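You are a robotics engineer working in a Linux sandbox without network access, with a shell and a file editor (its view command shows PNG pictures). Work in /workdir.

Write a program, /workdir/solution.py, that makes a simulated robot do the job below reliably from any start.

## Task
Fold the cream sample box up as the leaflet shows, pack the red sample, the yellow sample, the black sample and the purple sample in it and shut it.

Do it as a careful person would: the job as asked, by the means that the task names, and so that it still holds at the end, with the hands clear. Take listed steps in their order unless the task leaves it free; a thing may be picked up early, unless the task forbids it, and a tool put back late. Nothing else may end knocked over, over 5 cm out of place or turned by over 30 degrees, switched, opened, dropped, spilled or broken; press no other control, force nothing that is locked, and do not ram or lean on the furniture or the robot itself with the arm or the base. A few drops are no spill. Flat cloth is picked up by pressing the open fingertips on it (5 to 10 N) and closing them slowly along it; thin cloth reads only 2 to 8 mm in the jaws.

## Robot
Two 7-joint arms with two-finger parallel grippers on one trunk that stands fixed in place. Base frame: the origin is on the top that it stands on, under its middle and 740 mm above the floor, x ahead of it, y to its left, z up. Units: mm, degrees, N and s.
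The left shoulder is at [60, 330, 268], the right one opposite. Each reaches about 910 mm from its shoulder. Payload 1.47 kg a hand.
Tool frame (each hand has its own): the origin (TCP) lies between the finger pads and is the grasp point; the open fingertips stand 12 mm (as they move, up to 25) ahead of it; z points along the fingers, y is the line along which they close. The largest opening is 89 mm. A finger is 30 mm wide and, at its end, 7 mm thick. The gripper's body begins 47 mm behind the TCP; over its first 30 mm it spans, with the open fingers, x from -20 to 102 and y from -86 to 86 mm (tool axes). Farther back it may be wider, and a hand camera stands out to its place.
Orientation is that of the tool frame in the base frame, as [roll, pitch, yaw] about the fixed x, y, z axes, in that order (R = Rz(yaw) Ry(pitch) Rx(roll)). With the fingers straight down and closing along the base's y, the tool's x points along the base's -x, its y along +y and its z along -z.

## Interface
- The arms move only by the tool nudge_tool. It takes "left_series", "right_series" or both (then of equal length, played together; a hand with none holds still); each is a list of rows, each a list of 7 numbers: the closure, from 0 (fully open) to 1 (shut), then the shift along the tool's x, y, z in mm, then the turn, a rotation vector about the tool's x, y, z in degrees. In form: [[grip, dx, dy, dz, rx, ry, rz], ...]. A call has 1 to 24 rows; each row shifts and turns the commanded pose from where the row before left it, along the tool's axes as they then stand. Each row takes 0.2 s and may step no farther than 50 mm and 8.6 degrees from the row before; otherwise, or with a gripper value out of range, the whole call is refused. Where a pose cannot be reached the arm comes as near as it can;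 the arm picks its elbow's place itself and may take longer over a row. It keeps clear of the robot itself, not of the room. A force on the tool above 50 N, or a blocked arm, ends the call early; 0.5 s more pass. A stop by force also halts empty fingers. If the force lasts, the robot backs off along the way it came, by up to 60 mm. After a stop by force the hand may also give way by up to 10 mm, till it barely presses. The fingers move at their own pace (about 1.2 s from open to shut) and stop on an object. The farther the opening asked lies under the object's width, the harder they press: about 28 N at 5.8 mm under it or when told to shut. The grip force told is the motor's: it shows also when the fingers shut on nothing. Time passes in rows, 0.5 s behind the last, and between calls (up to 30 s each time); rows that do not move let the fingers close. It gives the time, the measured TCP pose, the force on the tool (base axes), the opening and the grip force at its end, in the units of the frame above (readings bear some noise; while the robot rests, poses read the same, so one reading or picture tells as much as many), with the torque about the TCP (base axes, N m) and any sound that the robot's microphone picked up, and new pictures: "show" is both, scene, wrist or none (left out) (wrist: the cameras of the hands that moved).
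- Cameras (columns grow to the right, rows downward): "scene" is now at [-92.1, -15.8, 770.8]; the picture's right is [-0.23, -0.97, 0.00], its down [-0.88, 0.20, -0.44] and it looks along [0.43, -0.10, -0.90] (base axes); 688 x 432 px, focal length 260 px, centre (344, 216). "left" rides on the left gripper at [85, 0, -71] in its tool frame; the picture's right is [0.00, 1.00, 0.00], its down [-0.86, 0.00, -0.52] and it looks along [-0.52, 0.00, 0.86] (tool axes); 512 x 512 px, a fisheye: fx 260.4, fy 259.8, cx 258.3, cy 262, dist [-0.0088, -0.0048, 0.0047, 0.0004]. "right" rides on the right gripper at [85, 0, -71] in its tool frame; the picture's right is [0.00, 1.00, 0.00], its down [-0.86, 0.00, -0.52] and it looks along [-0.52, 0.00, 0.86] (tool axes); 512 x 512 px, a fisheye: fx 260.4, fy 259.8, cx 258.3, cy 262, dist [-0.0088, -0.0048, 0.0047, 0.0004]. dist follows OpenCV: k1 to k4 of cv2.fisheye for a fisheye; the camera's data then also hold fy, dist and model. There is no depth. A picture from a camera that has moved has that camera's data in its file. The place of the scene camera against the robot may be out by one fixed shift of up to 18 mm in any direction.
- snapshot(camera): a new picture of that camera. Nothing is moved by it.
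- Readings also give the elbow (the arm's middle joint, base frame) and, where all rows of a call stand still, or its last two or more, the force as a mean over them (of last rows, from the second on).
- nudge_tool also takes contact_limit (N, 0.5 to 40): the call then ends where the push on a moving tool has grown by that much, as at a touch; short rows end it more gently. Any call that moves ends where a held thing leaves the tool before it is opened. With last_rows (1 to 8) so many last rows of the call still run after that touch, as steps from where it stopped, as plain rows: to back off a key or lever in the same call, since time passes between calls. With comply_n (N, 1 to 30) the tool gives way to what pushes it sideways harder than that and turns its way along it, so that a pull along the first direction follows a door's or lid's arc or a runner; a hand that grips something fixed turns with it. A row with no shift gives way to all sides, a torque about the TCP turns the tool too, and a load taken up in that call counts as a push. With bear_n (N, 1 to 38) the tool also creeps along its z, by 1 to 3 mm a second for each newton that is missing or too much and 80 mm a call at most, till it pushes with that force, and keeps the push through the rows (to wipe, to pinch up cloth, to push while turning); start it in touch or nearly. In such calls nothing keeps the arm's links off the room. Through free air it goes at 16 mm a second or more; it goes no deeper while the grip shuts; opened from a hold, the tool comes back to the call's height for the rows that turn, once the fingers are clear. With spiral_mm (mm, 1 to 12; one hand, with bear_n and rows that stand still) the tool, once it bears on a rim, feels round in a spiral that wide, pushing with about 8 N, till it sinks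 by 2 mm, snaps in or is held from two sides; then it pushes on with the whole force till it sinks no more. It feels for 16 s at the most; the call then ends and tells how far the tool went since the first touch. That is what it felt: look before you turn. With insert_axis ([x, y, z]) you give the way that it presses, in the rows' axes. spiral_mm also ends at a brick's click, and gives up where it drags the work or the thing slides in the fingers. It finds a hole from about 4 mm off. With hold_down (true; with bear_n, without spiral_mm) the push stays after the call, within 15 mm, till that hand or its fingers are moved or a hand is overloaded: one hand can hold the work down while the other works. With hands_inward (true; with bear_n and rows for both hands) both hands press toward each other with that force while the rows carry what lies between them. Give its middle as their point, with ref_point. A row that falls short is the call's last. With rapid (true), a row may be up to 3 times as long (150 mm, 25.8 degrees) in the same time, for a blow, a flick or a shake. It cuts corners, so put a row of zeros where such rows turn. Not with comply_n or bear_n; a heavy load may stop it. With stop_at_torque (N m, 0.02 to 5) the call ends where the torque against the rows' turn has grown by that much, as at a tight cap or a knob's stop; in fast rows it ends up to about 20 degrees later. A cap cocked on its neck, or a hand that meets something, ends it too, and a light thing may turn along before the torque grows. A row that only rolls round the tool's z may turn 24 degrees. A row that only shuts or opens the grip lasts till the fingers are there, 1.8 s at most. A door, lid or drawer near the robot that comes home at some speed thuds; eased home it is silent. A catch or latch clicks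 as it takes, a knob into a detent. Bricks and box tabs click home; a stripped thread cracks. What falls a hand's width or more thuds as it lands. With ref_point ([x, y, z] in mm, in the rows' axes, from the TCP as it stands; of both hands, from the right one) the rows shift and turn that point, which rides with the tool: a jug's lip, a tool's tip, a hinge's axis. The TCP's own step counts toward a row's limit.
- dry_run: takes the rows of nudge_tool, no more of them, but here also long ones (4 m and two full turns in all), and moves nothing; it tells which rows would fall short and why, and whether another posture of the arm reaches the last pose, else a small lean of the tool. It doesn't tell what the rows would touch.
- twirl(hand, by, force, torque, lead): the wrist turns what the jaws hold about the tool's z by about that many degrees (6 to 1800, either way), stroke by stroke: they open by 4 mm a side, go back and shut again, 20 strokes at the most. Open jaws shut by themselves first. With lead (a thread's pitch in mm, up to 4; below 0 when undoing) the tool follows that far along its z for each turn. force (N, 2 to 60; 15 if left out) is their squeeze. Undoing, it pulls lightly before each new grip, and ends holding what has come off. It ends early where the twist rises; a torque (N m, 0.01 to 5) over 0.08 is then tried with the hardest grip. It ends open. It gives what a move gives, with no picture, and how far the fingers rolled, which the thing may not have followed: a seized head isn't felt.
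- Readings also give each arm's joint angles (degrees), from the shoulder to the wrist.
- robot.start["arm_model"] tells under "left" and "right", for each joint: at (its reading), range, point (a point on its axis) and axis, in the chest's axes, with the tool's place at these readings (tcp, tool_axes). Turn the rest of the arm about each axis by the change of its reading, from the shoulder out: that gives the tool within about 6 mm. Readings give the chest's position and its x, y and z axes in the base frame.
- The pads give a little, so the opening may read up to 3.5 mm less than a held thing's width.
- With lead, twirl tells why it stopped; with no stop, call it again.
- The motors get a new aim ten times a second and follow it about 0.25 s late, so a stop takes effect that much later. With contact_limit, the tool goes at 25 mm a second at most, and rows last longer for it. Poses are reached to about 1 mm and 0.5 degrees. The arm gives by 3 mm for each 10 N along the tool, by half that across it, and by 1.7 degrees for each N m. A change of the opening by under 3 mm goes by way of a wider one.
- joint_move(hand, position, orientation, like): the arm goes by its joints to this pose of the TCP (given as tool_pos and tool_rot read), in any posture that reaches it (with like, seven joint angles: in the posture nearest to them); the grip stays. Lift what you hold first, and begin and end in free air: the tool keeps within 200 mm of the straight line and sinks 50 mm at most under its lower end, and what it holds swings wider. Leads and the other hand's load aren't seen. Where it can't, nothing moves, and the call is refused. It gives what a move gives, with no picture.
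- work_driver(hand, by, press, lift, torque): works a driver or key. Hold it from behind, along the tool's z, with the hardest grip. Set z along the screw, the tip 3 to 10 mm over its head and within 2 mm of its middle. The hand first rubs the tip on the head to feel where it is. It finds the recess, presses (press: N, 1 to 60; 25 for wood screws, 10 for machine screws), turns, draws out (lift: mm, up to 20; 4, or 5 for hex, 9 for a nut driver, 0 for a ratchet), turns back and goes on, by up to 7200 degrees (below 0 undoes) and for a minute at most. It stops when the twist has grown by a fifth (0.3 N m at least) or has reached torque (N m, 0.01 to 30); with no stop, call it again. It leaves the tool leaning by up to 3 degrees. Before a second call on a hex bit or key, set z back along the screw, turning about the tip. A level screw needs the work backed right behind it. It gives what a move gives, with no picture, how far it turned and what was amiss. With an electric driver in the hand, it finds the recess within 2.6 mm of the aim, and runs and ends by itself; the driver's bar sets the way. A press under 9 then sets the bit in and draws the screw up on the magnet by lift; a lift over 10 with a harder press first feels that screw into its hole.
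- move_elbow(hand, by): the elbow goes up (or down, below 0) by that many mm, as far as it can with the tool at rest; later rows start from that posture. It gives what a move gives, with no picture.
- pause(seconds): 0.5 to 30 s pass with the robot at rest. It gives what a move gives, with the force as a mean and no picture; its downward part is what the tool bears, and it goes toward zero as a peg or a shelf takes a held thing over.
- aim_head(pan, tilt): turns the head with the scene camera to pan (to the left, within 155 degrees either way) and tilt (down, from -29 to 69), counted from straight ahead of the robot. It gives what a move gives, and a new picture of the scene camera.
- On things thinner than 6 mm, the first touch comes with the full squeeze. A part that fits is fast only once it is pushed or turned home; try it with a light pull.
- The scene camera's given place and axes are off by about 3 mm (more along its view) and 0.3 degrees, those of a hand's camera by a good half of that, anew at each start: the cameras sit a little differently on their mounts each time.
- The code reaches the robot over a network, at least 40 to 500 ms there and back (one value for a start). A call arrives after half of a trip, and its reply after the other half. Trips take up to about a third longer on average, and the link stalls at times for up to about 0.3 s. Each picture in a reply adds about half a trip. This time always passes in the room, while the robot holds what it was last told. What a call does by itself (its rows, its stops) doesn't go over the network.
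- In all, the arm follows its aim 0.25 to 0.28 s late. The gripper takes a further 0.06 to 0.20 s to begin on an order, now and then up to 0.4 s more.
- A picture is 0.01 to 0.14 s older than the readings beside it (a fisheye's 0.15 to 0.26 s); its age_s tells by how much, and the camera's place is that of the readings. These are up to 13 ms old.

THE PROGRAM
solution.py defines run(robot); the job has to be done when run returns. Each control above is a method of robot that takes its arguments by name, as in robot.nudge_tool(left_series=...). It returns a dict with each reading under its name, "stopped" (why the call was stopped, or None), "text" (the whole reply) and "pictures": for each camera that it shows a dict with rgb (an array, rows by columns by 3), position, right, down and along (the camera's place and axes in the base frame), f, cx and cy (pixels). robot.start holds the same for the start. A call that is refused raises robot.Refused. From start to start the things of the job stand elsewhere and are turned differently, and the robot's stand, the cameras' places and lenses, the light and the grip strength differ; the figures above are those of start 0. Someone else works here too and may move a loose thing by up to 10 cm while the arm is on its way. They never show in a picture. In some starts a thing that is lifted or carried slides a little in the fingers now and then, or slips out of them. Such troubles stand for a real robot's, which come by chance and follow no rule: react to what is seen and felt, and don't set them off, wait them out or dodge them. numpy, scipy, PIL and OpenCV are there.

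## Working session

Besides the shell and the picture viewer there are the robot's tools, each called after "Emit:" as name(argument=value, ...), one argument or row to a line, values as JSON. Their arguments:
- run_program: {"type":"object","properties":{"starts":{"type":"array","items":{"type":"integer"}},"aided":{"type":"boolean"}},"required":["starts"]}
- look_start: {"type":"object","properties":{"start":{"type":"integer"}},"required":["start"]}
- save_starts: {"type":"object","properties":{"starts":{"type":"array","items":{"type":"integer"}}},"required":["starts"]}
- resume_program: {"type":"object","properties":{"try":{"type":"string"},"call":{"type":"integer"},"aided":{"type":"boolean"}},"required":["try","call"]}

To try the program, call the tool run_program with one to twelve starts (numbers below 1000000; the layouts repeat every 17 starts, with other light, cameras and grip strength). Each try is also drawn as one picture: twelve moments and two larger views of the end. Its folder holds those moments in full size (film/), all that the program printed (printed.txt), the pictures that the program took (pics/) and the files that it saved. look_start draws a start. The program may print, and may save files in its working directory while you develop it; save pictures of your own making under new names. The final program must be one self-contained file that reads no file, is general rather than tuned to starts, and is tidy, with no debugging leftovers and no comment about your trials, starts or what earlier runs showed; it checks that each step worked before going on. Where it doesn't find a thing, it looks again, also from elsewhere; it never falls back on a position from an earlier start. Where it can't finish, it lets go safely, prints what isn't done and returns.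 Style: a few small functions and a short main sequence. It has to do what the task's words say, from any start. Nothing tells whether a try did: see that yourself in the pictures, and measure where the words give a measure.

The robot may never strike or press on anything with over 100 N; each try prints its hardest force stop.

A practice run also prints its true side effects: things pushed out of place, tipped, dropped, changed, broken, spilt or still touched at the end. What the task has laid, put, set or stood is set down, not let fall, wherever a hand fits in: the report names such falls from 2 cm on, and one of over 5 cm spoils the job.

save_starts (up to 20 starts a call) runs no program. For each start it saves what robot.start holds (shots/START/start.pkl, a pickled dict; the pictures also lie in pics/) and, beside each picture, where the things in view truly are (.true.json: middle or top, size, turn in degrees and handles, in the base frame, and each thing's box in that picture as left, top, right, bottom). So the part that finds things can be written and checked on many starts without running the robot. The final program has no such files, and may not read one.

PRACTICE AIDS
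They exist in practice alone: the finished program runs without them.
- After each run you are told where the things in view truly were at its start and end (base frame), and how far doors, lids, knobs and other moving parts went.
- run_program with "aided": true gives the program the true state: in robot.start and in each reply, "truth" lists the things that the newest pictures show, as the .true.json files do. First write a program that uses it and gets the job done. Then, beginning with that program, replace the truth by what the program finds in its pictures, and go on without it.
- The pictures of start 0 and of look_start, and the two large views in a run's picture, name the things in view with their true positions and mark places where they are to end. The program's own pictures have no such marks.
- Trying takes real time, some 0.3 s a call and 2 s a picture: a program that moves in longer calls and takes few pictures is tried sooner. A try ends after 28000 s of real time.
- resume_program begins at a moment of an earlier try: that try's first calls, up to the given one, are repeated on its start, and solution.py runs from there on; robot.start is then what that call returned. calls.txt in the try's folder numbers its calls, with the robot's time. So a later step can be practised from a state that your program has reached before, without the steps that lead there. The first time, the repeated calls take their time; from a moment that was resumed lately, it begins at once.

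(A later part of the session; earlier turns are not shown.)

```bash
cd /workdir; cat > dev/br <<'E'
#!/bin/sh
# br RUN... : briefs, one line each
for r in "$@"; do echo "== $r"; sed -e 's/Setback: /!/' -e 's/stopped in row/row/' -e 's/the force on the tool passed its limit at/F/' -e 's/ (the readings.*//' -e 's/ [LR][fb]e=-20[^ ]*//g' -e 's/  */ /g' -e 's/\[ /[/g' -e 's/fw=\([0-9]*\)\/\([-0-9]*\) wt=\([0-9]*\)\/\([-0-9]*\) iw=\([0-9]*\)\/\([-0-9]*\)/FW \1,\3,\5|\2,\4,\6/' /workdir/runs/$r/brief.txt | cut -c1-80 | uniq -c | sed 's/^ *1 //;s/^ *//' | tr '\n' ';'; echo; done
E
chmod +x dev/br; dev/br 083_start0 083_start1 083_start3 083_start4 083_start5 083_start10 083_start12 083_start14
```

```text
== 083_start0
survey [185. -177. 559.] err [-0.1 -0.7 -0.4];!row 21 (right hand): F 50 N;slide r [334 -58 559] [-89 -86 -2];slide l [335 -53 556] [1 -4 -3];#28 r13 Rs=88/92;slide l [241 -102 504] [1 0 0];#67 r20 Ls=88/92;#104 l29 Rfe=90/91;#123 l20 Lfe=90/91;slide l [301 -27 615] [1 0 0];#146 r26 FW 89,87,93|89,82,97;#219 l26 Lbe=90/94;#238 r15 Rbe=90/94;slide l [135 -179 685] [1 -1 0];#256 r26 Rw=90/92;#292 l23 Lw=90/92;#317 l6 f=58/60;slide l [297 -163 664] [1 -2 0];#342 l19 bw=42/-1;#373 l50 red sample;#392 l50 yellow sample;#410 l77 black sample;#428 l73 purple sample;slide l [358 -134 723] [3 3 0];#446 l22 bw=88/87 l=93/95 f=86/85;The box is folded, packed and shut.;t=782.9 real=1711 Lfe=90 Lw=90 Rbe=90 Rfe=90 Rs=90 f=85 fw=89 iw=97 l=95 wt=82;
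== 083_start1
survey [193. -151. 78.] err [-0.3 -0.3 -0.4];slide r [358 -256 78] [-56 19 -4];slide r [362 -267 74] [-1 2 -1];#21 r14 Ls=88/92;slide r [360 -158 93] [-2 -1 0];#63 l21 Rs=88/92;#100 r65 Lfe=90/91;#119 l30 Rfe=90/91;slide l [297 -52 263] [0 1 0];ERR [1.1 -9. -0. ];#138 r23 FW 50,30,72|52,40,81;!the tabs have not clicked home;ERR [0.6 -12.2 -0.1];#219 r16 FW 50,30,72|52,19,80;!the tabs have not clicked home;ERR [0.6 -6.7 0. ];#269 r17 FW 50,30,72|52,21,80;!the tabs have not clicked home;ERR [0.7 -5.7 0. ];#321 r23 FW 50,30,72|52,39,81;!the tabs have not clicked home;ERR [1.2 -7.7 -0.1];#371 r20 FW 50,30,72|52,17,80;!the tabs have not clicked home;ERR [0.7 -5.1 0.2];#418 r19 FW 50,30,72|52,22,80;!the tabs have not clicked home;ERR [0.4 -8.4 0.2];#465 r23 FW 50,30,72|52,21,80;!the tabs have not clicked home;ERR [0.9 -7.6 -0. ];#517 r24 FW 50,30,72|52,39,81;!the tabs have not clicked home;Not done: front wall, right back ear, left back ear, lid flap, right lid wing, l;t=902.2 real=1913 Lbe=-37 Ls=92 Rbe=-37 Rfe=89 Rs=92;
== 083_start3
survey [315. -195. 89.] err [0.9 -0.2 -0. ];#21 l1 Rs=88/92;slide l [328 -194 109] [0 0 0];#48 r43 Ls=88/93;#84 r61 Lfe=90/90;#103 l21 Rfe=90/92;slide l [342 -85 259] [0 0 0];ERR [0.2 -7. -0.2];#121 r28 FW 50,30,72|52,41,72;!the tabs have not clicked home;ERR [-0.4 -5.1 -0.4];#198 r24 FW 50,30,72|52,27,72;!row 7 (right hand): F 57 N;ERR [-0.3 -4.6 0. ];#218 r27 FW 50,30,72|52,24,72;!the tabs have not clicked home;ERR [0. -4.8 0.1];#270 r23 FW 50,30,72|52,23,72;!the tabs have not clicked home;ERR [-0.3 -4.9 -0.1];#320 r21 FW 50,30,72|52,20,72;!the tabs have not clicked home;#369 r19 FW 50,30,72|52,40,72;!the tabs have not clicked home;ERR [-0.2 -4.4 0. ];#421 r22 FW 50,30,72|52,17,72;!the tabs have not clicked home;ERR [-0.2 -5.5 0.1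];#468 r20 FW 50,30,72|52,24,72;!the tabs have not clicked home;Not done: front wall, right back ear, left back ear, lid flap, right lid wing, l;t=993.4 real=1981 Rbe=-37 Rfe=89 Rs=92 fw=52 iw=72 wt=24;
== 083_start4
survey [273. -27. 79.] err [-0.3 -0.1 0. ];#21 l32 Rs=88/92;slide l [287 18 99] [0 -1 0];#46 r28 Ls=88/91;#82 l33 Rfe=90/91;#100 r30 Lfe=90/91;#118 r17 FW 50,30,72|51,57,49;!the tabs have not clicked home;#181 r22 FW 50,30,72|51,42,63;!row 6 (right hand): F 57 N;#201 r14 FW 50,30,72|51,41,65;!row 6 (right hand): F 59 N;#220 l4 FW 50,30,72|51,40,66;!row 5 (left hand): F 58 N;slide l [331 4 147] [0 -1 0];#244 l20 FW 50,30,72|51,32,66;!the tabs have not clicked home;#306 l21 FW 89,87,93|90,80,98;#335 r66 Lbe=90/94;#354 l38 Rbe=90/94;slide l [242 151 198] [1 0 0];#373 l25 Lw=90/92;#411 r22 Rw=90/93;#435 r9 f=58/60;slide l [285 106 248] [-2 0 0];#461 r22 bw=42/-1;#493 r69 red sample;#512 l17 yellow sample;#531 r88 black sample;!it found no way there; nothing moved;#535 r87 black sample;!it found no way there; nothing moved;#537 r87 black sample;!it found no way there; nothing moved;#538 r88 black sample;!it found no way there; nothing moved;#539 r87 black sample;!it found no way there; nothing moved;#540 r87 black sample;!it found no way there; nothing moved;#541 r87 black sample;!it found no way there; nothing moved;#542 r87 black sample;!it found no way there; nothing moved;Not done: black sample, purple sample, lid.;t=985.6 real=1945 Lbe=94 Lfe=90 Ls=91 Lw=91 Rw=90 bw=38 f=60 wt=80;
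== 083_start5
survey [166. 125. 284.] err [-0.6 -0.3 -0.1];slide l [406 35 284] [-117 28 6];#22 r11 Rs=88/92;slide l [363 33 250] [0 0 0];#57 l43 Ls=88/92;#92 l30 Lfe=90/91;#111 r22 Rfe=90/92;ERR [-0.4 -4.8 -0.2];#129 l25 FW 50,30,72|52,40,73;!the tabs have not clicked home;ERR [-1. -5. -0.1];#189 l21 FW 50,30,72|52,18,72;!the tabs have not clicked home;#235 l24 FW 50,30,72|52,18,72;!stopped (left hand): F 57 N;#237 l24 FW 50,30,72|52,18,72;!stopped (left hand): F 55 N;ERR [-0.6 -4.4 -0.2];#239 l24 FW 50,30,72|52,24,72;!the tabs have not clicked home;#286 l27 FW 50,30,72|52,24,72;!stopped (left hand): F 55 N;#288 l27 FW 50,30,72|52,24,72;!stopped (left hand): F 55 N;#290 l27 FW 50,30,72|52,18,72;!the tabs have not clicked home;Not done: front wall, right back ear, left back ear, lid flap, right lid wing, l;t=526.9 real=1133 Lbe=-37 Lfe=89 Ls=92 Rbe=-38 iw=72 wt=18;
== 083_start10
survey [272. -157. 95.] err [0.5 0.3 -0.3];slide l [362 -127 95] [-4 -5 3];#21 r43 Ls=88/92;#54 l10 Rs=88/92;#79 r87 Lfe=90/91;#99 l43 Rfe=90/92;slide l [368 -127 169] [1 0 0];#117 l26 FW 0,0,0|1,1,1;!the edge slips off the fingers;ERR [1. -9.4 -0.2];#148 l24 FW 50,30,72|52,41,72;!the tabs have not clicked home;#211 l29 FW 50,30,72|52,29,72;!row 7 (left hand): F 53 N;#230 l24 FW 50,30,72|52,24,72;!the tabs have not clicked home;#276 l22 FW 50,30,72|52,41,72;!the tabs have not clicked home;#323 l23 FW 50,30,72|52,19,72;!the tabs have not clicked home;#371 l21 FW 50,30,72|52,23,72;!the tabs have not clicked home;#418 l20 FW 50,30,72|52,25,77;!the fingers meet nothing;Not done: front wall, right back ear, left back ear, lid flap, right lid wing, l;t=793.7 real=1772 Lbe=-38 Lfe=89 Ls=92 Rbe=-38 iw=77;
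== 083_start12
survey [272. -72. 62.] err [-0.3 0.5 0. ];slide l [287 -42 62] [-2 -5 2];#21 l16 Rs=88/92;slide l [315 -33 83] [0 1 0];#56 r21 Ls=88/92;#91 r57 Lfe=90/91;#110 l41 Rfe=90/91;slide l [327 -2 174] [1 0 0];#129 l44 FW 89,87,93|89,82,97;#196 r80 Lbe=90/93;#214 r14 Rbe=90/96;slide l [131 -180 324] [-1 0 -1];#236 r29 Rw=90/93;#277 l21 Lw=90/93;#303 l3 f=58/59;slide l [264 -45 284] [-1 1 -1];#334 l26 bw=42/-1;ERR [-1.3 -4.6 0.3];#365 r75 red sample;#385 l95 yellow sample;ERR [1.5 -4.7 1.6];#405 r40 black sample;#425 l20 purple sample;slide l [323 -46 364] [4 -2 0];#444 l29 bw=88/87 l=93/88 f=86/90;The box is folded, packed and shut.;t=916.5 real=1902 Lfe=90 Rfe=90 Rs=90 Rw=93 f=90 fw=89 iw=98 l=88 wt=81;
== 083_start14
survey [264. -172. 168.] err [0.3 -0.9 0.1];slide l [219 -37 168] [8 -40 2];#21 r8 Ls=88/92;slide l [318 -14 200] [0 1 0];#56 r23 Rs=88/92;#95 l53 Lfe=90/90;#114 r12 Rfe=90/90;#133 l10 FW 0,0,0|-0,0,-0;!the edge slips off the fingers;#154 l9 FW 0,0,0|-0,0,-0;!the edge slips off the fingers;#174 l7 FW 0,0,0|0,0,-0;!the edge slips off the fingers;#194 l6 FW 0,0,0|0,0,-0;!the edge slips off the fingers;#215 l4 FW 0,0,0|0,0,-0;!the edge slips off the fingers;#235 l2 FW 0,0,0|0,0,-0;!the edge slips off the fingers;#254 l3 FW 0,0,0|0,0,-0;!the edge slips off the fingers;#273 l4 FW 0,0,0|0,0,-0;!the edge slips off the fingers;Not done: front wall, right back ear, left back ear, lid flap, right lid wing, l;t=491.2 real=1071 Lbe=-38 Lfe=90 Rbe=-36;
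```

```bash
cd /workdir; dev/lg 083_start14 'front wall' 1 | cut -c1-260 | tail -n +6 | head -16; dev/lg 083_start10 'front wall' 1 | cut -c1-260| tail -n +8 | head -16; grep -h "q\[" runs/083_start14/log.txt | tail -12 | head -4
```

```text
#139 {'r': 4} t=273.2 r tip[-0.8 43. 14.6] e[-0.8 -1. -0.5] F[0.4 0.2 0.4] g0.0/19.1 T [312. -10.9 -159.7]
#140 {'r': 5} t=275.0 r tip[0.8 43.4 8.7] e[-0.4 0.7 2.6] F[2.8 0.6 5.5] g0.0/19.4 T 
#141 {'r': 5} t=276.9 r tip[0.7 43.3 8.3] e[-4. 0.9 9.5] F[3. 2.9 22. ] g0.0/19.2 T 
#142 {'r': 2} t=278.2 r tip[0.7 43.3 8.2] e[-5.9 1.4 12. ] F[2.6 3.3 27.5] g0.0/18.6 T 
#143 {'r': 1} t=279.3 r tip[0.7 43.3 8.2] e[-6.8 2.1 12.4] F[0.4 3.4 27.3] g0.0/19.1 T  LOOK ['l'] moved 1.1 err [1.2 -1. -0.3] | Lbe=-20 Lfe=90 Ls=88 Rbe=-20 Rfe=90 Rs=88
#145 {'l': 6} t=282.2 l tip[0.3 -143.9 14. ] e[0.3 0.5 -0.3] F[0.7 -0.2 0.3] g48.0/0.0 r tip[-0.2 42.8 8.2] e[-6.9 1.9 12.4] F[0.1 3.7 27.1] g0.0/18.8 T [312. -10.8 -159.7]
#146 {'l': 3} t=283.6 l tip[-0.1 -143.9 1.5] e[-0.1 0.6 1.8] F[0.8 0.9 5.8] g48.3/0.3 r tip[-0.2 42.9 8.2] e[-6.9 1.9 12.4] F[0.2 3.4 27.1] g0.0/18.8 T 
#147 {'l': 3} t=285.1 l tip[-0.2 -135.4 1.2] e[-0.2 -1. 1.5] F[0.4 -2.6 6.4] g49.5/2.5 r tip[-0.2 42.9 8.2] e[-6.9 1.9 12.4] F[0.2 3.3 26.2] g0.0/19.0 T 
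#148 {'l': 3} t=286.6 l tip[0.1 -130.5 6.5] e[0.1 -0.1 -0.3] F[-0.3 -0.4 0.3] g47.8/0.1 r tip[-0.2 42.8 8.2] e[-7. 1.8 12.4] F[0.9 4.3 26.8] g0.0/18.8 T 
#149 {'l': 3} t=288.1 l tip[-0.2 -123.2 22.8] e[-0.2 -0.5 0. ] F[0.3 -0.1 -0.1] g47.8/0.0 r tip[-0.1 42.9 8.2] e[-6.9 1.8 12.4] F[-0.6 3.8 26.3] g0.0/19.2 T [312. -10.6 -159.5]
#150 {'l': 3} t=289.6 l tip[-0. -108.6 38.5] e[-0. -1.3 0.2] F[0.2 0.7 0.1] g47.8/0.1 r tip[-0.2 42.9 8.2] e[-7. 1.8 12.4] F[0.8 2.7 26.2] g0.0/19.3 T 
#151 {'l': 3} t=291.1 l tip[0.2 -141.2 32.3] e[0.2 0.3 -0.2] F[0.2 1. -0.5] g47.8/0.0 r tip[-0.2 42.8 8.2] e[-7. 1.7 12.4] F[-0.2 4.1 26.4] g0.0/18.5 T 
#152 {'l': 5, 'r': 5} t=293.0 l tip[0.4 -140.8 111.4] e[0.2 0.3 0.6] F[-0.3 -0.5 -0.4] g47.8/0.0 r tip[0.7 44.2 112.4] e[0.8 1.3 -0.3] F[-0.5 -0.1 -0.2] g0.0/17.9 T [309. -11. -159.7] LOOK ['r', 'l'] moved 2.3 err [0.1 -1.4 0.1] | Lbe=-20 Lfe=90 Ls=88 Rbe=-20 
===== #133 l10 fw=0/-0 wt=0/0 iw=0/-0
===== Setback: the edge slips off the fingers
#136 {'r': 5} t=229.3 r tip[0.1 41.9 8.5] e[-3.4 -1.5 10.1] F[3.5 4.3 27.2] g0.1/22.0 T 
#137 {'r': 1} t=230.2 r tip[0.1 41.9 8.5] e[-4.6 -1.1 10.7] F[1.7 4.9 29.2] g0.1/21.5 T  LOOK ['l'] moved 0.8 err [0.2 -0.7 0. ] | Lbe=-20 Lfe=90 Ls=88 Rbe=-20 Rfe=90 Rs=88
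#139 {'l': 6} t=232.5 l tip[-0.6 -143.6 14.1] e[-0.6 0.9 -0.2] F[-0.2 0.7 -0.1] g48.8/0.0 r tip[0.7 41.3 8.5] e[-4.6 -1.2 10.7] F[1. 5.4 28.3] g0.1/22.4 T [368. -126.8 168.7]
#140 {'l': 3} t=233.8 l tip[-0. -145.4 0.8] e[-0. -1. 1.1] F[0.8 -0.3 2.3] g48.8/0.0 r tip[0.6 41.4 8.5] e[-4.6 -1.2 10.7] F[0.3 4.5 26.9] g0.1/22.2 T 
#141 {'l': 3} t=235.0 l tip[-0.2 -135.9 0.3] e[-0.2 -1.4 0.7] F[1.3 -2. 3.3] g49.7/1.8 r tip[0.6 41.4 8.5] e[-4.6 -1.2 10.7] F[1.6 5.2 27.8] g0.1/22.2 T 
#142 {'l': 3} t=236.9 l tip[-1.8 -131.4 7.7] e[-1.8 -1. 0.9] F[-0.1 -0.2 -0.8] g48.8/0.0 r tip[0.6 41.3 8.5] e[-4.7 -1.3 10.7] F[1. 4.2 28.4] g0.1/21.9 T 
#143 {'l': 3} t=238.2 l tip[-0.1 -124.2 22.3] e[-0.1 -1.5 -0.5] F[-0.4 -0.9 -1.2] g48.8/0.0 r tip[0.6 41.4 8.5] e[-4.7 -1.3 10.7] F[0.9 5.6 28.2] g0.1/21.8 T 
#144 {'l': 3} t=239.4 l tip[-0.6 -107. 39. ] e[-0.6 0.3 0.6] F[-0.5 1.1 -0.7] g48.8/0.0 r tip[0.6 41.4 8.5] e[-4.7 -1.3 10.7] F[1.1 5.8 28.5] g0.1/22.4 T 
#145 {'l': 3} t=240.7 l tip[0.1 -142.1 32.4] e[0.1 -0.7 -0.1] F[0. -0.6 1.1] g48.8/0.1 r tip[0.7 41.3 8.5] e[-4.7 -1.4 10.7] F[0.7 4.7 29.1] g0.1/21.8 T [368. -126.6 168.9]
#146 {'l': 5, 'r': 5} t=242.3 l tip[1. -143.5 111.1] e[0.9 -1.5 0.3] F[-0. 0.6 0.1] g48.8/0.1 r tip[0.9 42.9 113.4] e[0.3 1.5 0.7] F[-0.2 0.4 -0.1] g0.1/21.9 T [366. -126.2 168.7] LOOK ['r', 'l'] moved 2.4 err [0.3 -0.8 -0.3] | Lbe=-20 Lfe=90 Ls=88 Rbe=-20 Rfe
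===== #117 l26 fw=0/1 wt=0/1 iw=0/1
===== Setback: the edge slips off the fingers
    l tip[   0.3 -130.5    7.6] e[ 0.3 -0.1  0.8] F[-0.5  0.1  0.2] g48.9/0.0 q[   9   -8   43  162   10   27 -118]
    r tip[-0.3 40.8  8.4] e[-7.   1.8 12.5] F[ 0.9  5.7 28.5] g0.0/18.7 q[ 23   5  19 152  59  24  58]
    l tip[   0.  -123.2   22.3] e[ 0.  -0.5 -0.5] F[ 0.4 -0.3 -0.2] g48.9/0.0 q[  14  -13   39  165   21   26 -127]
    r tip[-0.4 40.7  8.4] e[-7.   1.7 12.5] F[ 1.   5.6 28.5] g0.0/18.9 q[ 23   5  19 152  59  24  58]
```

```bash
cd /workdir; dev/lg 083_start4 'front wall' 1 | sed 's/ l tip[^T]* r tip/ r tip/' | cut -c1-200 | tail -n +11 | head -52
```

```text
#130 {'r': 6} t=243.7 r tip[0.1 -144.3 14. ] e[0.1 0.1 -0.3] F[0.6 -0.1 -0.2] g48.2/0.0 T [285.4 17.8 98.9]
#131 {'r': 3} t=245.1 r tip[-0.3 -144.8 0.9] e[-0.3 -0.4 1.2] F[0.6 -0.2 2.4] g48.2/0.5 T 
#132 {'r': 3} t=246.5 r tip[0.2 -136.3 0.7] e[0.2 -1.9 1.1] F[1.6 -3.4 1.1] g49.1/2.4 T 
#133 {'r': 3} t=247.9 r tip[0.1 -135.3 8.6] e[0.1 -4.9 1.8] F[0.8 -7.7 0.5] g49.6/4.0 T fw=4 iw=3 wt=4
#134 {'r': 3} t=249.2 r tip[-0.4 -129.2 26.7] e[-0.4 -6.5 3.9] F[-0.6 -10.3 2.2] g50.2/5.4 T fw=6 iw=12 wt=12 [285.4 17.6 99. ]
#135 {'r': 3} t=250.6 r tip[-0.3 -113.5 42.5] e[-0.3 -6.2 4.2] F[-0.3 -7.7 4.9] g49.8/4.4 T iw=19 wt=40
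#136 {'r': 3} t=252.0 r tip[-0. -141.3 32.6] e[-0. 0.1 0.1] F[-0.1 0.6 -0.4] g48.1/0.1 T iw=4 wt=15
#137 {'r': 3} t=253.4 r tip[0.5 -143. 2.9] e[0.5 0.4 -0.6] F[0.1 -0.1 0.1] g48.1/0.1 T 
#138 {'r': 7} t=255.6 r tip[0.3 -125.5 20.7] e[0.3 -2.1 1.2] F[0.4 -2.8 1.2] g48.9/1.8 T fw=4 iw=9 wt=25
#139 {'r': 4} t=257.2 r tip[-0.7 -100.8 31.3] e[-0.7 -2.8 2.3] F[-0.6 -3.7 1.4] g48.9/1.6 T fw=7 iw=17 wt=50
#140 {'r': 4} t=258.8 r tip[-0.2 -114.9 23.7] e[-0.2 2.6 0.2] F[-1.3 3.9 0.9] g3.0/25.1 T fw=2 iw=25 wt=62 [285.6 17.6 99. ]
#141 {'r': 12} t=262.0 r tip[0.2 -62.3 73.2] e[0.2 -2.1 1.4] F[1.3 -3.9 -2. ] g2.6/24.9 T bw=3 fw=86 wt=14 [286. 17.8 98.6]
#142 pause {'seconds': 2} t=264.8 r tip[0.2 -61.5 72.7] e[0.2 -1.5 0.9] F[-1.1 -3.5 -1.4] g2.6/24.8 T fw=87 [286. 17.6 98.8]
#143 {'r': 7} t=267.0 r tip[-0. -92. 118.6] e[-0. -0.5 1.1] F[0.3 -0.5 -0.2] g48.8/0.1 T Rfe=90 fw=46 iw=7 wt=28 [286. 17.8 98.6]
#144 {'r': 7} t=269.1 r tip[-60.4 -141.6 66.1] e[-0.4 -1.2 0.6] F[0.3 0.5 0. ] g48.8/0.1 T 
#145 {'r': 12} t=272.3 r tip[-59.8 -64.8 69.8] e[0.2 -0.5 0.3] F[0.5 -0.5 1. ] g48.6/0.1 T fw=86 iw=11 wt=40
#146 {'r': 10} t=275.1 r tip[-59.5 -55.6 34.9] e[0.5 0.3 2.4] F[0.3 0.7 5.3] g27.0/2.3 T Lfe=90 fw=87 iw=23 wt=98
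#147 {'r': 9} t=277.7 r tip[-57.3 -60.4 24.4] e[2.7 2.7 18.8] F[-7.7 18.4 45.4] g17.7/18.4 T fw=89 iw=59 [287. 18.4 99.2]
#148 {'l': 8} t=280.7 r tip[-53.9 -69.8 23.3] e[6.2 -7.7 17.7] F[2. -0.5 30. ] g19.2/17.2 T iw=60 [298. 24.6 98.1]
#149 {'r': 1} t=282.2 r tip[-53.9 -69.7 23.3] e[6.2 -7.6 17.7] F[1.5 -0.6 29.7] g18.8/28.4 T iw=61 wt=97
#150 {'l': 1} t=283.2 r tip[-53.9 -69.7 23.2] e[6.1 -7.6 17.6] F[3.1 -0.5 29. ] g18.8/28.0 T [298. 24.4 98.1]
#151 {'l': 5} t=285.0 r tip[-54. -69.7 22.9] e[6.1 -7.6 17.3] F[5.1 -0.4 29.3] g18.8/27.8 T 
#152 {'l': 3} t=286.4 r tip[-54.1 -69.7 22.4] e[6. -7.5 16.8] F[6.3 -2.1 26.9] g19.4/28.1 T 
#153 {'l': 2} t=287.6 r tip[-54.4 -69.7 22. ] e[5.7 -7.5 16.4] F[6.4 -2.4 25.1] g19.4/28.4 T 
#154 {'l': 2} t=288.8 r tip[-54.8 -69.6 21.3] e[5.3 -7.4 15.7] F[7. -2.8 25. ] g20.1/28.0 T 
#155 {'r': 1} t=289.7 r tip[-54.8 -69.6 21.3] e[5.3 -7.4 15.7] F[7.5 -2.2 24. ] g20.1/28.1 T 
#156 {'l': 24} t=295.3 r tip[-55.3 -69.1 20.7] e[4.8 -7. 15.1] F[3.6 -2.2 25.2] g20.1/28.1 T iw=62 wt=96
#157 {'l': 1} t=296.3 r tip[-55.3 -69.1 20.7] e[4.9 -7. 15.1] F[3.6 -1.6 23.6] g20.1/28.3 T 
#158 {'r': 1} t=298.1 r tip[-56.4 -67.1 21.1] e[3.8 -5. 15.5] F[-0.3 0.7 0.4] g18.1/27.8 T iw=72 wt=90 [295. 22.6 98.1]
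#159 {'l': 1} t=299.1 r tip[-56.7 -67.2 20.9] e[3.4 -5.1 15.3] F[-2.3 0.2 1.6] g17.7/28.2 T fw=88 iw=75 wt=88 [295. 22. 97.9]
#160 {'l': 5} t=300.9 r tip[-57. -67.4 20.9] e[3.1 -5.3 15.3] F[-2.9 -0.8 0.9] g17.3/28.0 T iw=76 wt=87 [295.2 21.6 98.3]
#161 {'l': 3} t=302.3 l tip[67.5 -60.4 52.8] e[-1.8 -3.2 8.1] F[7.9 1.6 21.1] g0.0/23.2 T [296. 21.6 98.1]
#162 {'l': 3} t=303.8 l tip[68.6 -60. 50.5] e[-2.2 -4.2 9.4] F[8.9 1.5 25.5] g0.0/22.8 T [296. 21.4 98.1]
#163 {'l': 2} t=305.0 l tip[68.7 -60.4 49.9] e[-3.6 -5.5 10.9] F[5.8 1.5 28.2] g0.0/22.9 T iw=77 [296. 21. 97.9]
#164 {'r': 1} t=306.0 r tip[-58.2 -67.5 21.1] e[2. -5.4 15.5] F[2.3 0. -0.1] g17.3/27.8 T 
#165 {'l': 23} t=311.5 r tip[-58.5 -67.7 21.2] e[1.8 -5.6 15.6] F[-3.1 -0.5 1.1] g17.2/27.5 T iw=80 wt=85 [296. 21.4 98.1]
#166 {'r': 1} t=313.0 r tip[-58.2 -67.6 21.1] e[2.1 -5.4 15.5] F[-2.4 -0.2 -0.5] g16.9/16.4 T wt=84 [295.2 21.4 98.3]
#167 {'l': 1} t=314.1 r tip[-57.2 -67.5 21.7] e[3. -5.4 16.1] F[-3.1 1.1 2.7] g16.9/17.2 T [295. 22.6 98.1]
#168 {'l': 5} t=315.9 r tip[-58.7 -68. 20.8] e[1.6 -5.9 15.2] F[-3.2 -0.2 0.2] g16.9/16.7 T [296.2 21.4 97.5]
#169 {'l': 3} t=317.2 r tip[-59.1 -68.2 20.7] e[1.1 -6. 15.2] F[-4.5 0.2 0.2] g17.1/17.6 T [296.2 21. 97.7]
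#170 {'l': 3} t=318.6 r tip[-59.2 -68.2 20.6] e[1. -6. 15.1] F[-3.1 0.1 -0.9] g17.1/17.5 T 
#171 {'l': 1} t=319.6 r tip[-59.3 -68.2 20.6] e[1. -6. 15.1] F[-3.2 -0.2 -1. ] g17.1/17.8 T 
#172 {'l': 1} t=320.6 r tip[-59.3 -68.2 20.5] e[1. -6. 15.] F[-4.4 0.4 0.4] g17.1/17.9 T 
#173 {'l': 1} t=321.6 r tip[-59.3 -68.2 20.4] e[1. -6. 14.9] F[-2.7 -0.6 -0.7] g17.1/17.4 T 
#174 {'r': 1} t=323.1 r tip[-59.4 -68.1 20.3] e[0.8 -6. 14.8] F[-2.6 -3.2 -0.2] g17.1/27.9 T 
#175 {'l': 24} t=328.7 r tip[-58.8 -67.3 20.1] e[2.1 -5.4 14.5] F[-5.2 -0. -1.5] g16.7/27.9 T iw=81 [295. 21.8 97.9]
#176 {'l': 3} t=330.1 l tip[71. -56. 75.6] e[1.1 3.2 -3.5] F[-0.5 0.1 0.3] g0.0/22.6 T fw=89 iw=91 wt=78 [294.2 23.6 98.3]
#177 {'r': 1} t=332.1 r tip[-56.8 -67. 21. ] e[4. -5.2 15.4] F[0.3 -0.4 1.3] g81.0/0.1 T Lfe=89 Rfe=89 fw=51 iw=49 wt=57 [294.2 23.4 98.3]
#178 {'l': 5, 'r': 5} t=333.9 r tip[-57.3 -67.2 111.4] e[-0.5 -0.2 0.8] F[0.5 -0.4 0.3] g81.0/0.1 T  LOOK ['l', 'r'] moved 7.8 err [-0.1 -0.2 0.1] | Lbe=-20 Lfe=90 Ls=88 Rbe=-20 Rfe=90 Rs=88 fw=50 iw=
===== #118 r17 fw=50/51 wt=30/57 iw=72/49
===== Setback: the tabs have not clicked home
#181 {'l': 1, 'r': 1} t=336.3 r tip[-60.3 -60.9 124.8] e[-0.5 -0.3 0.5] F[-1.1 -0.4 0.2] g81.0/0.2 T 
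```

```bash
cd /workdir
dev/lg 083_start12 'lid l' 1 | cut -c1-230 | tail -n +7 | sed 's/ g0\.[0-9]\/[0-9.]*//g'; grep -A6 "^#235 \|^#236 " runs/083_start5/log.txt | cut -c1-330 | head -14
```

```text
#461 {'r': 9} t=869.9 r tip[-0.5 -87.1 17.8] e[-0.5 0.2 -0.2] F[-0.4 0.1 -0.2] T [323.7 -47.4 3.7]
#462 {'r': 2} t=871.1 r tip[0.3 -81.4 18.8] e[0.3 0.3 0.8] F[-0.2 -0.1 -0.1] T 
#463 {'l': 6} t=873.0 l tip[-1.5 227.4 69.9] e[-1.5 1. -0.8] F[0.5 0.1 1.2] T [323.6 -47.2 4. ]
#464 {'l': 24} t=878.6 l tip[1.6 79.8 102. ] e[1.6 0.9 0.1] F[0.2 0.6 -0.1] T bw=89 l=5 [324. -47.3 4. ]
#465 {'l': 9} t=881.1 l tip[0.7 58.8 56.5] e[0.7 -1. 1.4] F[-0.4 1.1 5.5] T Lbe=95 bw=91 l=54 [324. -47.7 4. ]
#466 {'l': 5} t=882.9 l tip[1.6 62.1 49.9] e[1.6 -0.6 4.8] F[-1.3 0.2 9.3] T l=63 [324. -47.3 4. ]
#467 {'r': 7} t=885.0 l tip[1.6 62.1 49.9] e[1.6 -0.6 4.8] F[0. 0. 9.] r tip[-0.8 -82.4 98.6] e[-0.8 1. -1. ] F[0.2 0.1 0.3] T [324. -47.7 4. ]
#468 {'r': 3} t=886.4 l tip[1.6 62.2 49.8] e[1.6 -0.5 4.7] F[-1.4 0.5 9.2] r tip[0.9 -77. 86. ] e[0.9 -0.2 0.5] F[0.2 -1.3 1. ] T Lbe=94 f=62 l=64
#469 {'r': 3, 'l': 3} t=887.7 l tip[1.5 62. 49.5] e[1.5 -0.6 4.5] F[-0.8 1.2 11.4] r tip[0.3 -73.8 78.9] e[0.3 0. 0.2] F[1.1 -3.5 1.5] T Lbe=93 f=74 l=66 [324. -47.3 4. ]
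#470 {'r': 3, 'l': 3} t=889.1 l tip[1.6 62.7 49.5] e[1.6 0.2 4.5] F[-0. 3. 9.3] r tip[0.5 -69.9 74. ] e[0.5 -0.6 1. ] F[-0.3 -4. 2.7] T bw=90 f=90 l=68
#471 {'r': 3, 'l': 3} t=890.4 l tip[1.5 63. 49.3] e[1.5 0.5 4.4] F[0.1 4.6 12.1] r tip[0.4 -65.6 69.1] e[0.4 -1.1 -0.3] F[0.6 -5.1 1.2] T f=105 l=70
#472 {'r': 3, 'l': 3} t=891.7 l tip[1.5 62.3 48.7] e[1.5 0.1 4.1] F[-1.4 3.8 10.2] r tip[0.3 -67.6 61.3] e[0.3 -0.9 0. ] F[1.5 -4.6 0.8] T f=106 l=73
#473 {'r': 3, 'l': 3} t=893.1 l tip[1.6 62.4 48.6] e[1.6 0.3 4.2] F[-1.5 2.6 10.3] r tip[0.5 -68.2 55.4] e[0.5 -0. 0.3] F[-0.5 -4.3 0.6] T l=76
#474 {'r': 2, 'l': 2} t=894.2 l tip[1.8 61.9 48.6] e[1.8 -0. 4.4] F[-1.4 3.4 12.4] r tip[0.5 -69.7 51.2] e[0.5 -0.5 0.3] F[1.6 -3.7 -0.1] T f=103 l=78 [324. -47.3 3. ]
#475 {'r': 4} t=895.8 l tip[2. 61.6 48.6] e[2. -0.3 4.4] F[-2.1 2.8 11.3] r tip[0.9 -81.6 56.2] e[0.9 0.1 0.5] F[0.1 -0.4 0.4] T bw=91 f=98 l=77
#476 {'l': 8} t=898.1 l tip[2.1 60.1 49.8] e[2.1 -1.4 7. ] F[-0.5 6.1 16.2] T Lbe=94 f=95 l=83 [324. -48.7 3. ]
#477 pause {'seconds': 5} t=903.9 l tip[2. 59.1 49.9] e[2. -2.4 7.1] F[-0.5 2.9 14.9] T Lbe=95 l=84 [324. -49.7 3. ]
#478 {'l': 8} t=906.2 l tip[0.4 62.2 68.5] e[0.4 0.7 0.4] F[-0.4 -1.2 0. ] T Lbe=91 Rbe=90 bw=87 f=90 l=88 [322.7 -50.3 4. ]
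#479 {'l': 7, 'r': 7} t=908.4 l tip[1.2 62.7 212.4] e[0.8 0.5 1.2] F[-0.9 0.3 -1.5] r tip[1.3 -81.7 210.9] e[0.4 -0.3 -0.8] F[0.2 -0.9 -0.2] T  LOOK ['r', 'l'] moved 2.8 err [-0.5 0.4 -0.4] | Lbe=90 Lfe=90 Ls=8
===== #444 l29 bw=88/87 l=93/88 f=86/90
#482 joint_move {'hand': 'left', l tip[161.2 370.7 300.3] e[160.2 305.9 89.1] F[0.6 -0. -0.2] T [322.7 -50.6 4. ]
#483 joint_move {'hand': 'right', r tip[120.1 -288.1 299.9] e[118.4 -209.4 88.2] F[0.2 -0.3 -0.1] T 
===== The box is folded, packed and shut.
===== t=916.5 real=1902 Lfe=90 Rfe=90 Rs=90 Rw=93 f=90 fw=89 iw=98 l=88 wt=81
#235 nudge_tool {'l': 1} t=376.8 
    l tip[-67.3 -70.8 116.4] e[-5.4 -4.8 -7.9] F[ -7.    3.  -17.5] g80.7/0.1 q[ 10 -19  31 149   7  51 -75]
    r tip[ 61.3 -71.5 143.1] e[-3.9 -1.9 16.5] F[ 6.7 -2.9 17.3] g0.1/21.0 q[ 28 -28  32 160  52  25  37]
      T [ 366.    30.8 -111.8] Lbe=-38 Lfe=89 Ls=92 Rbe=-38 Rfe=89 Rs=92 fw=52 iw=72 wt=18
===== BEGIN front wall l24  [361.7  33.6 248.1]
#236 joint_move {'hand': 'right', 'position': [412.0, 13.0, 149.0], 'like': [34.0, -10.0, 0.0, 140.0, 0.0, 55.0, 56.0], 'orientation': [180.0, 24.0, -22.0]} t=378.1 stopped (left hand): the force on the tool passed its limit at 57 N (the readings are from after the stop) (hand on the other arm); the commanded pose is now the mea
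    r tip[ 44.3 -73.2 147.1] e[-20.9  -3.6  20.5] F[-0.1  0.7 -0.9] g0.1/21.3 q[ 25 -22  29 154  50  32  35]
      T [ 366.    30.8 -111.8] Lbe=-38 Lfe=89 Ls=92 Rbe=-38 Rfe=89 Rs=92 fw=52 iw=72 wt=18
===== #235 l24  fw=50/52 wt=30/18 iw=72/72
===== Setback: stopped (left hand): the force on the tool passed its limit at 57 N (the readings are from after the stop) (ha
#237 nudge_tool {'l': 1} t=378.8 
    l tip[-84.3 -74.9 119.4] e[-2.3 -1.8 -4.9] F[-3.2  1.5 -6.7] g80.7/0.0 q[ 10 -20  27 149   8  53 -78]
```

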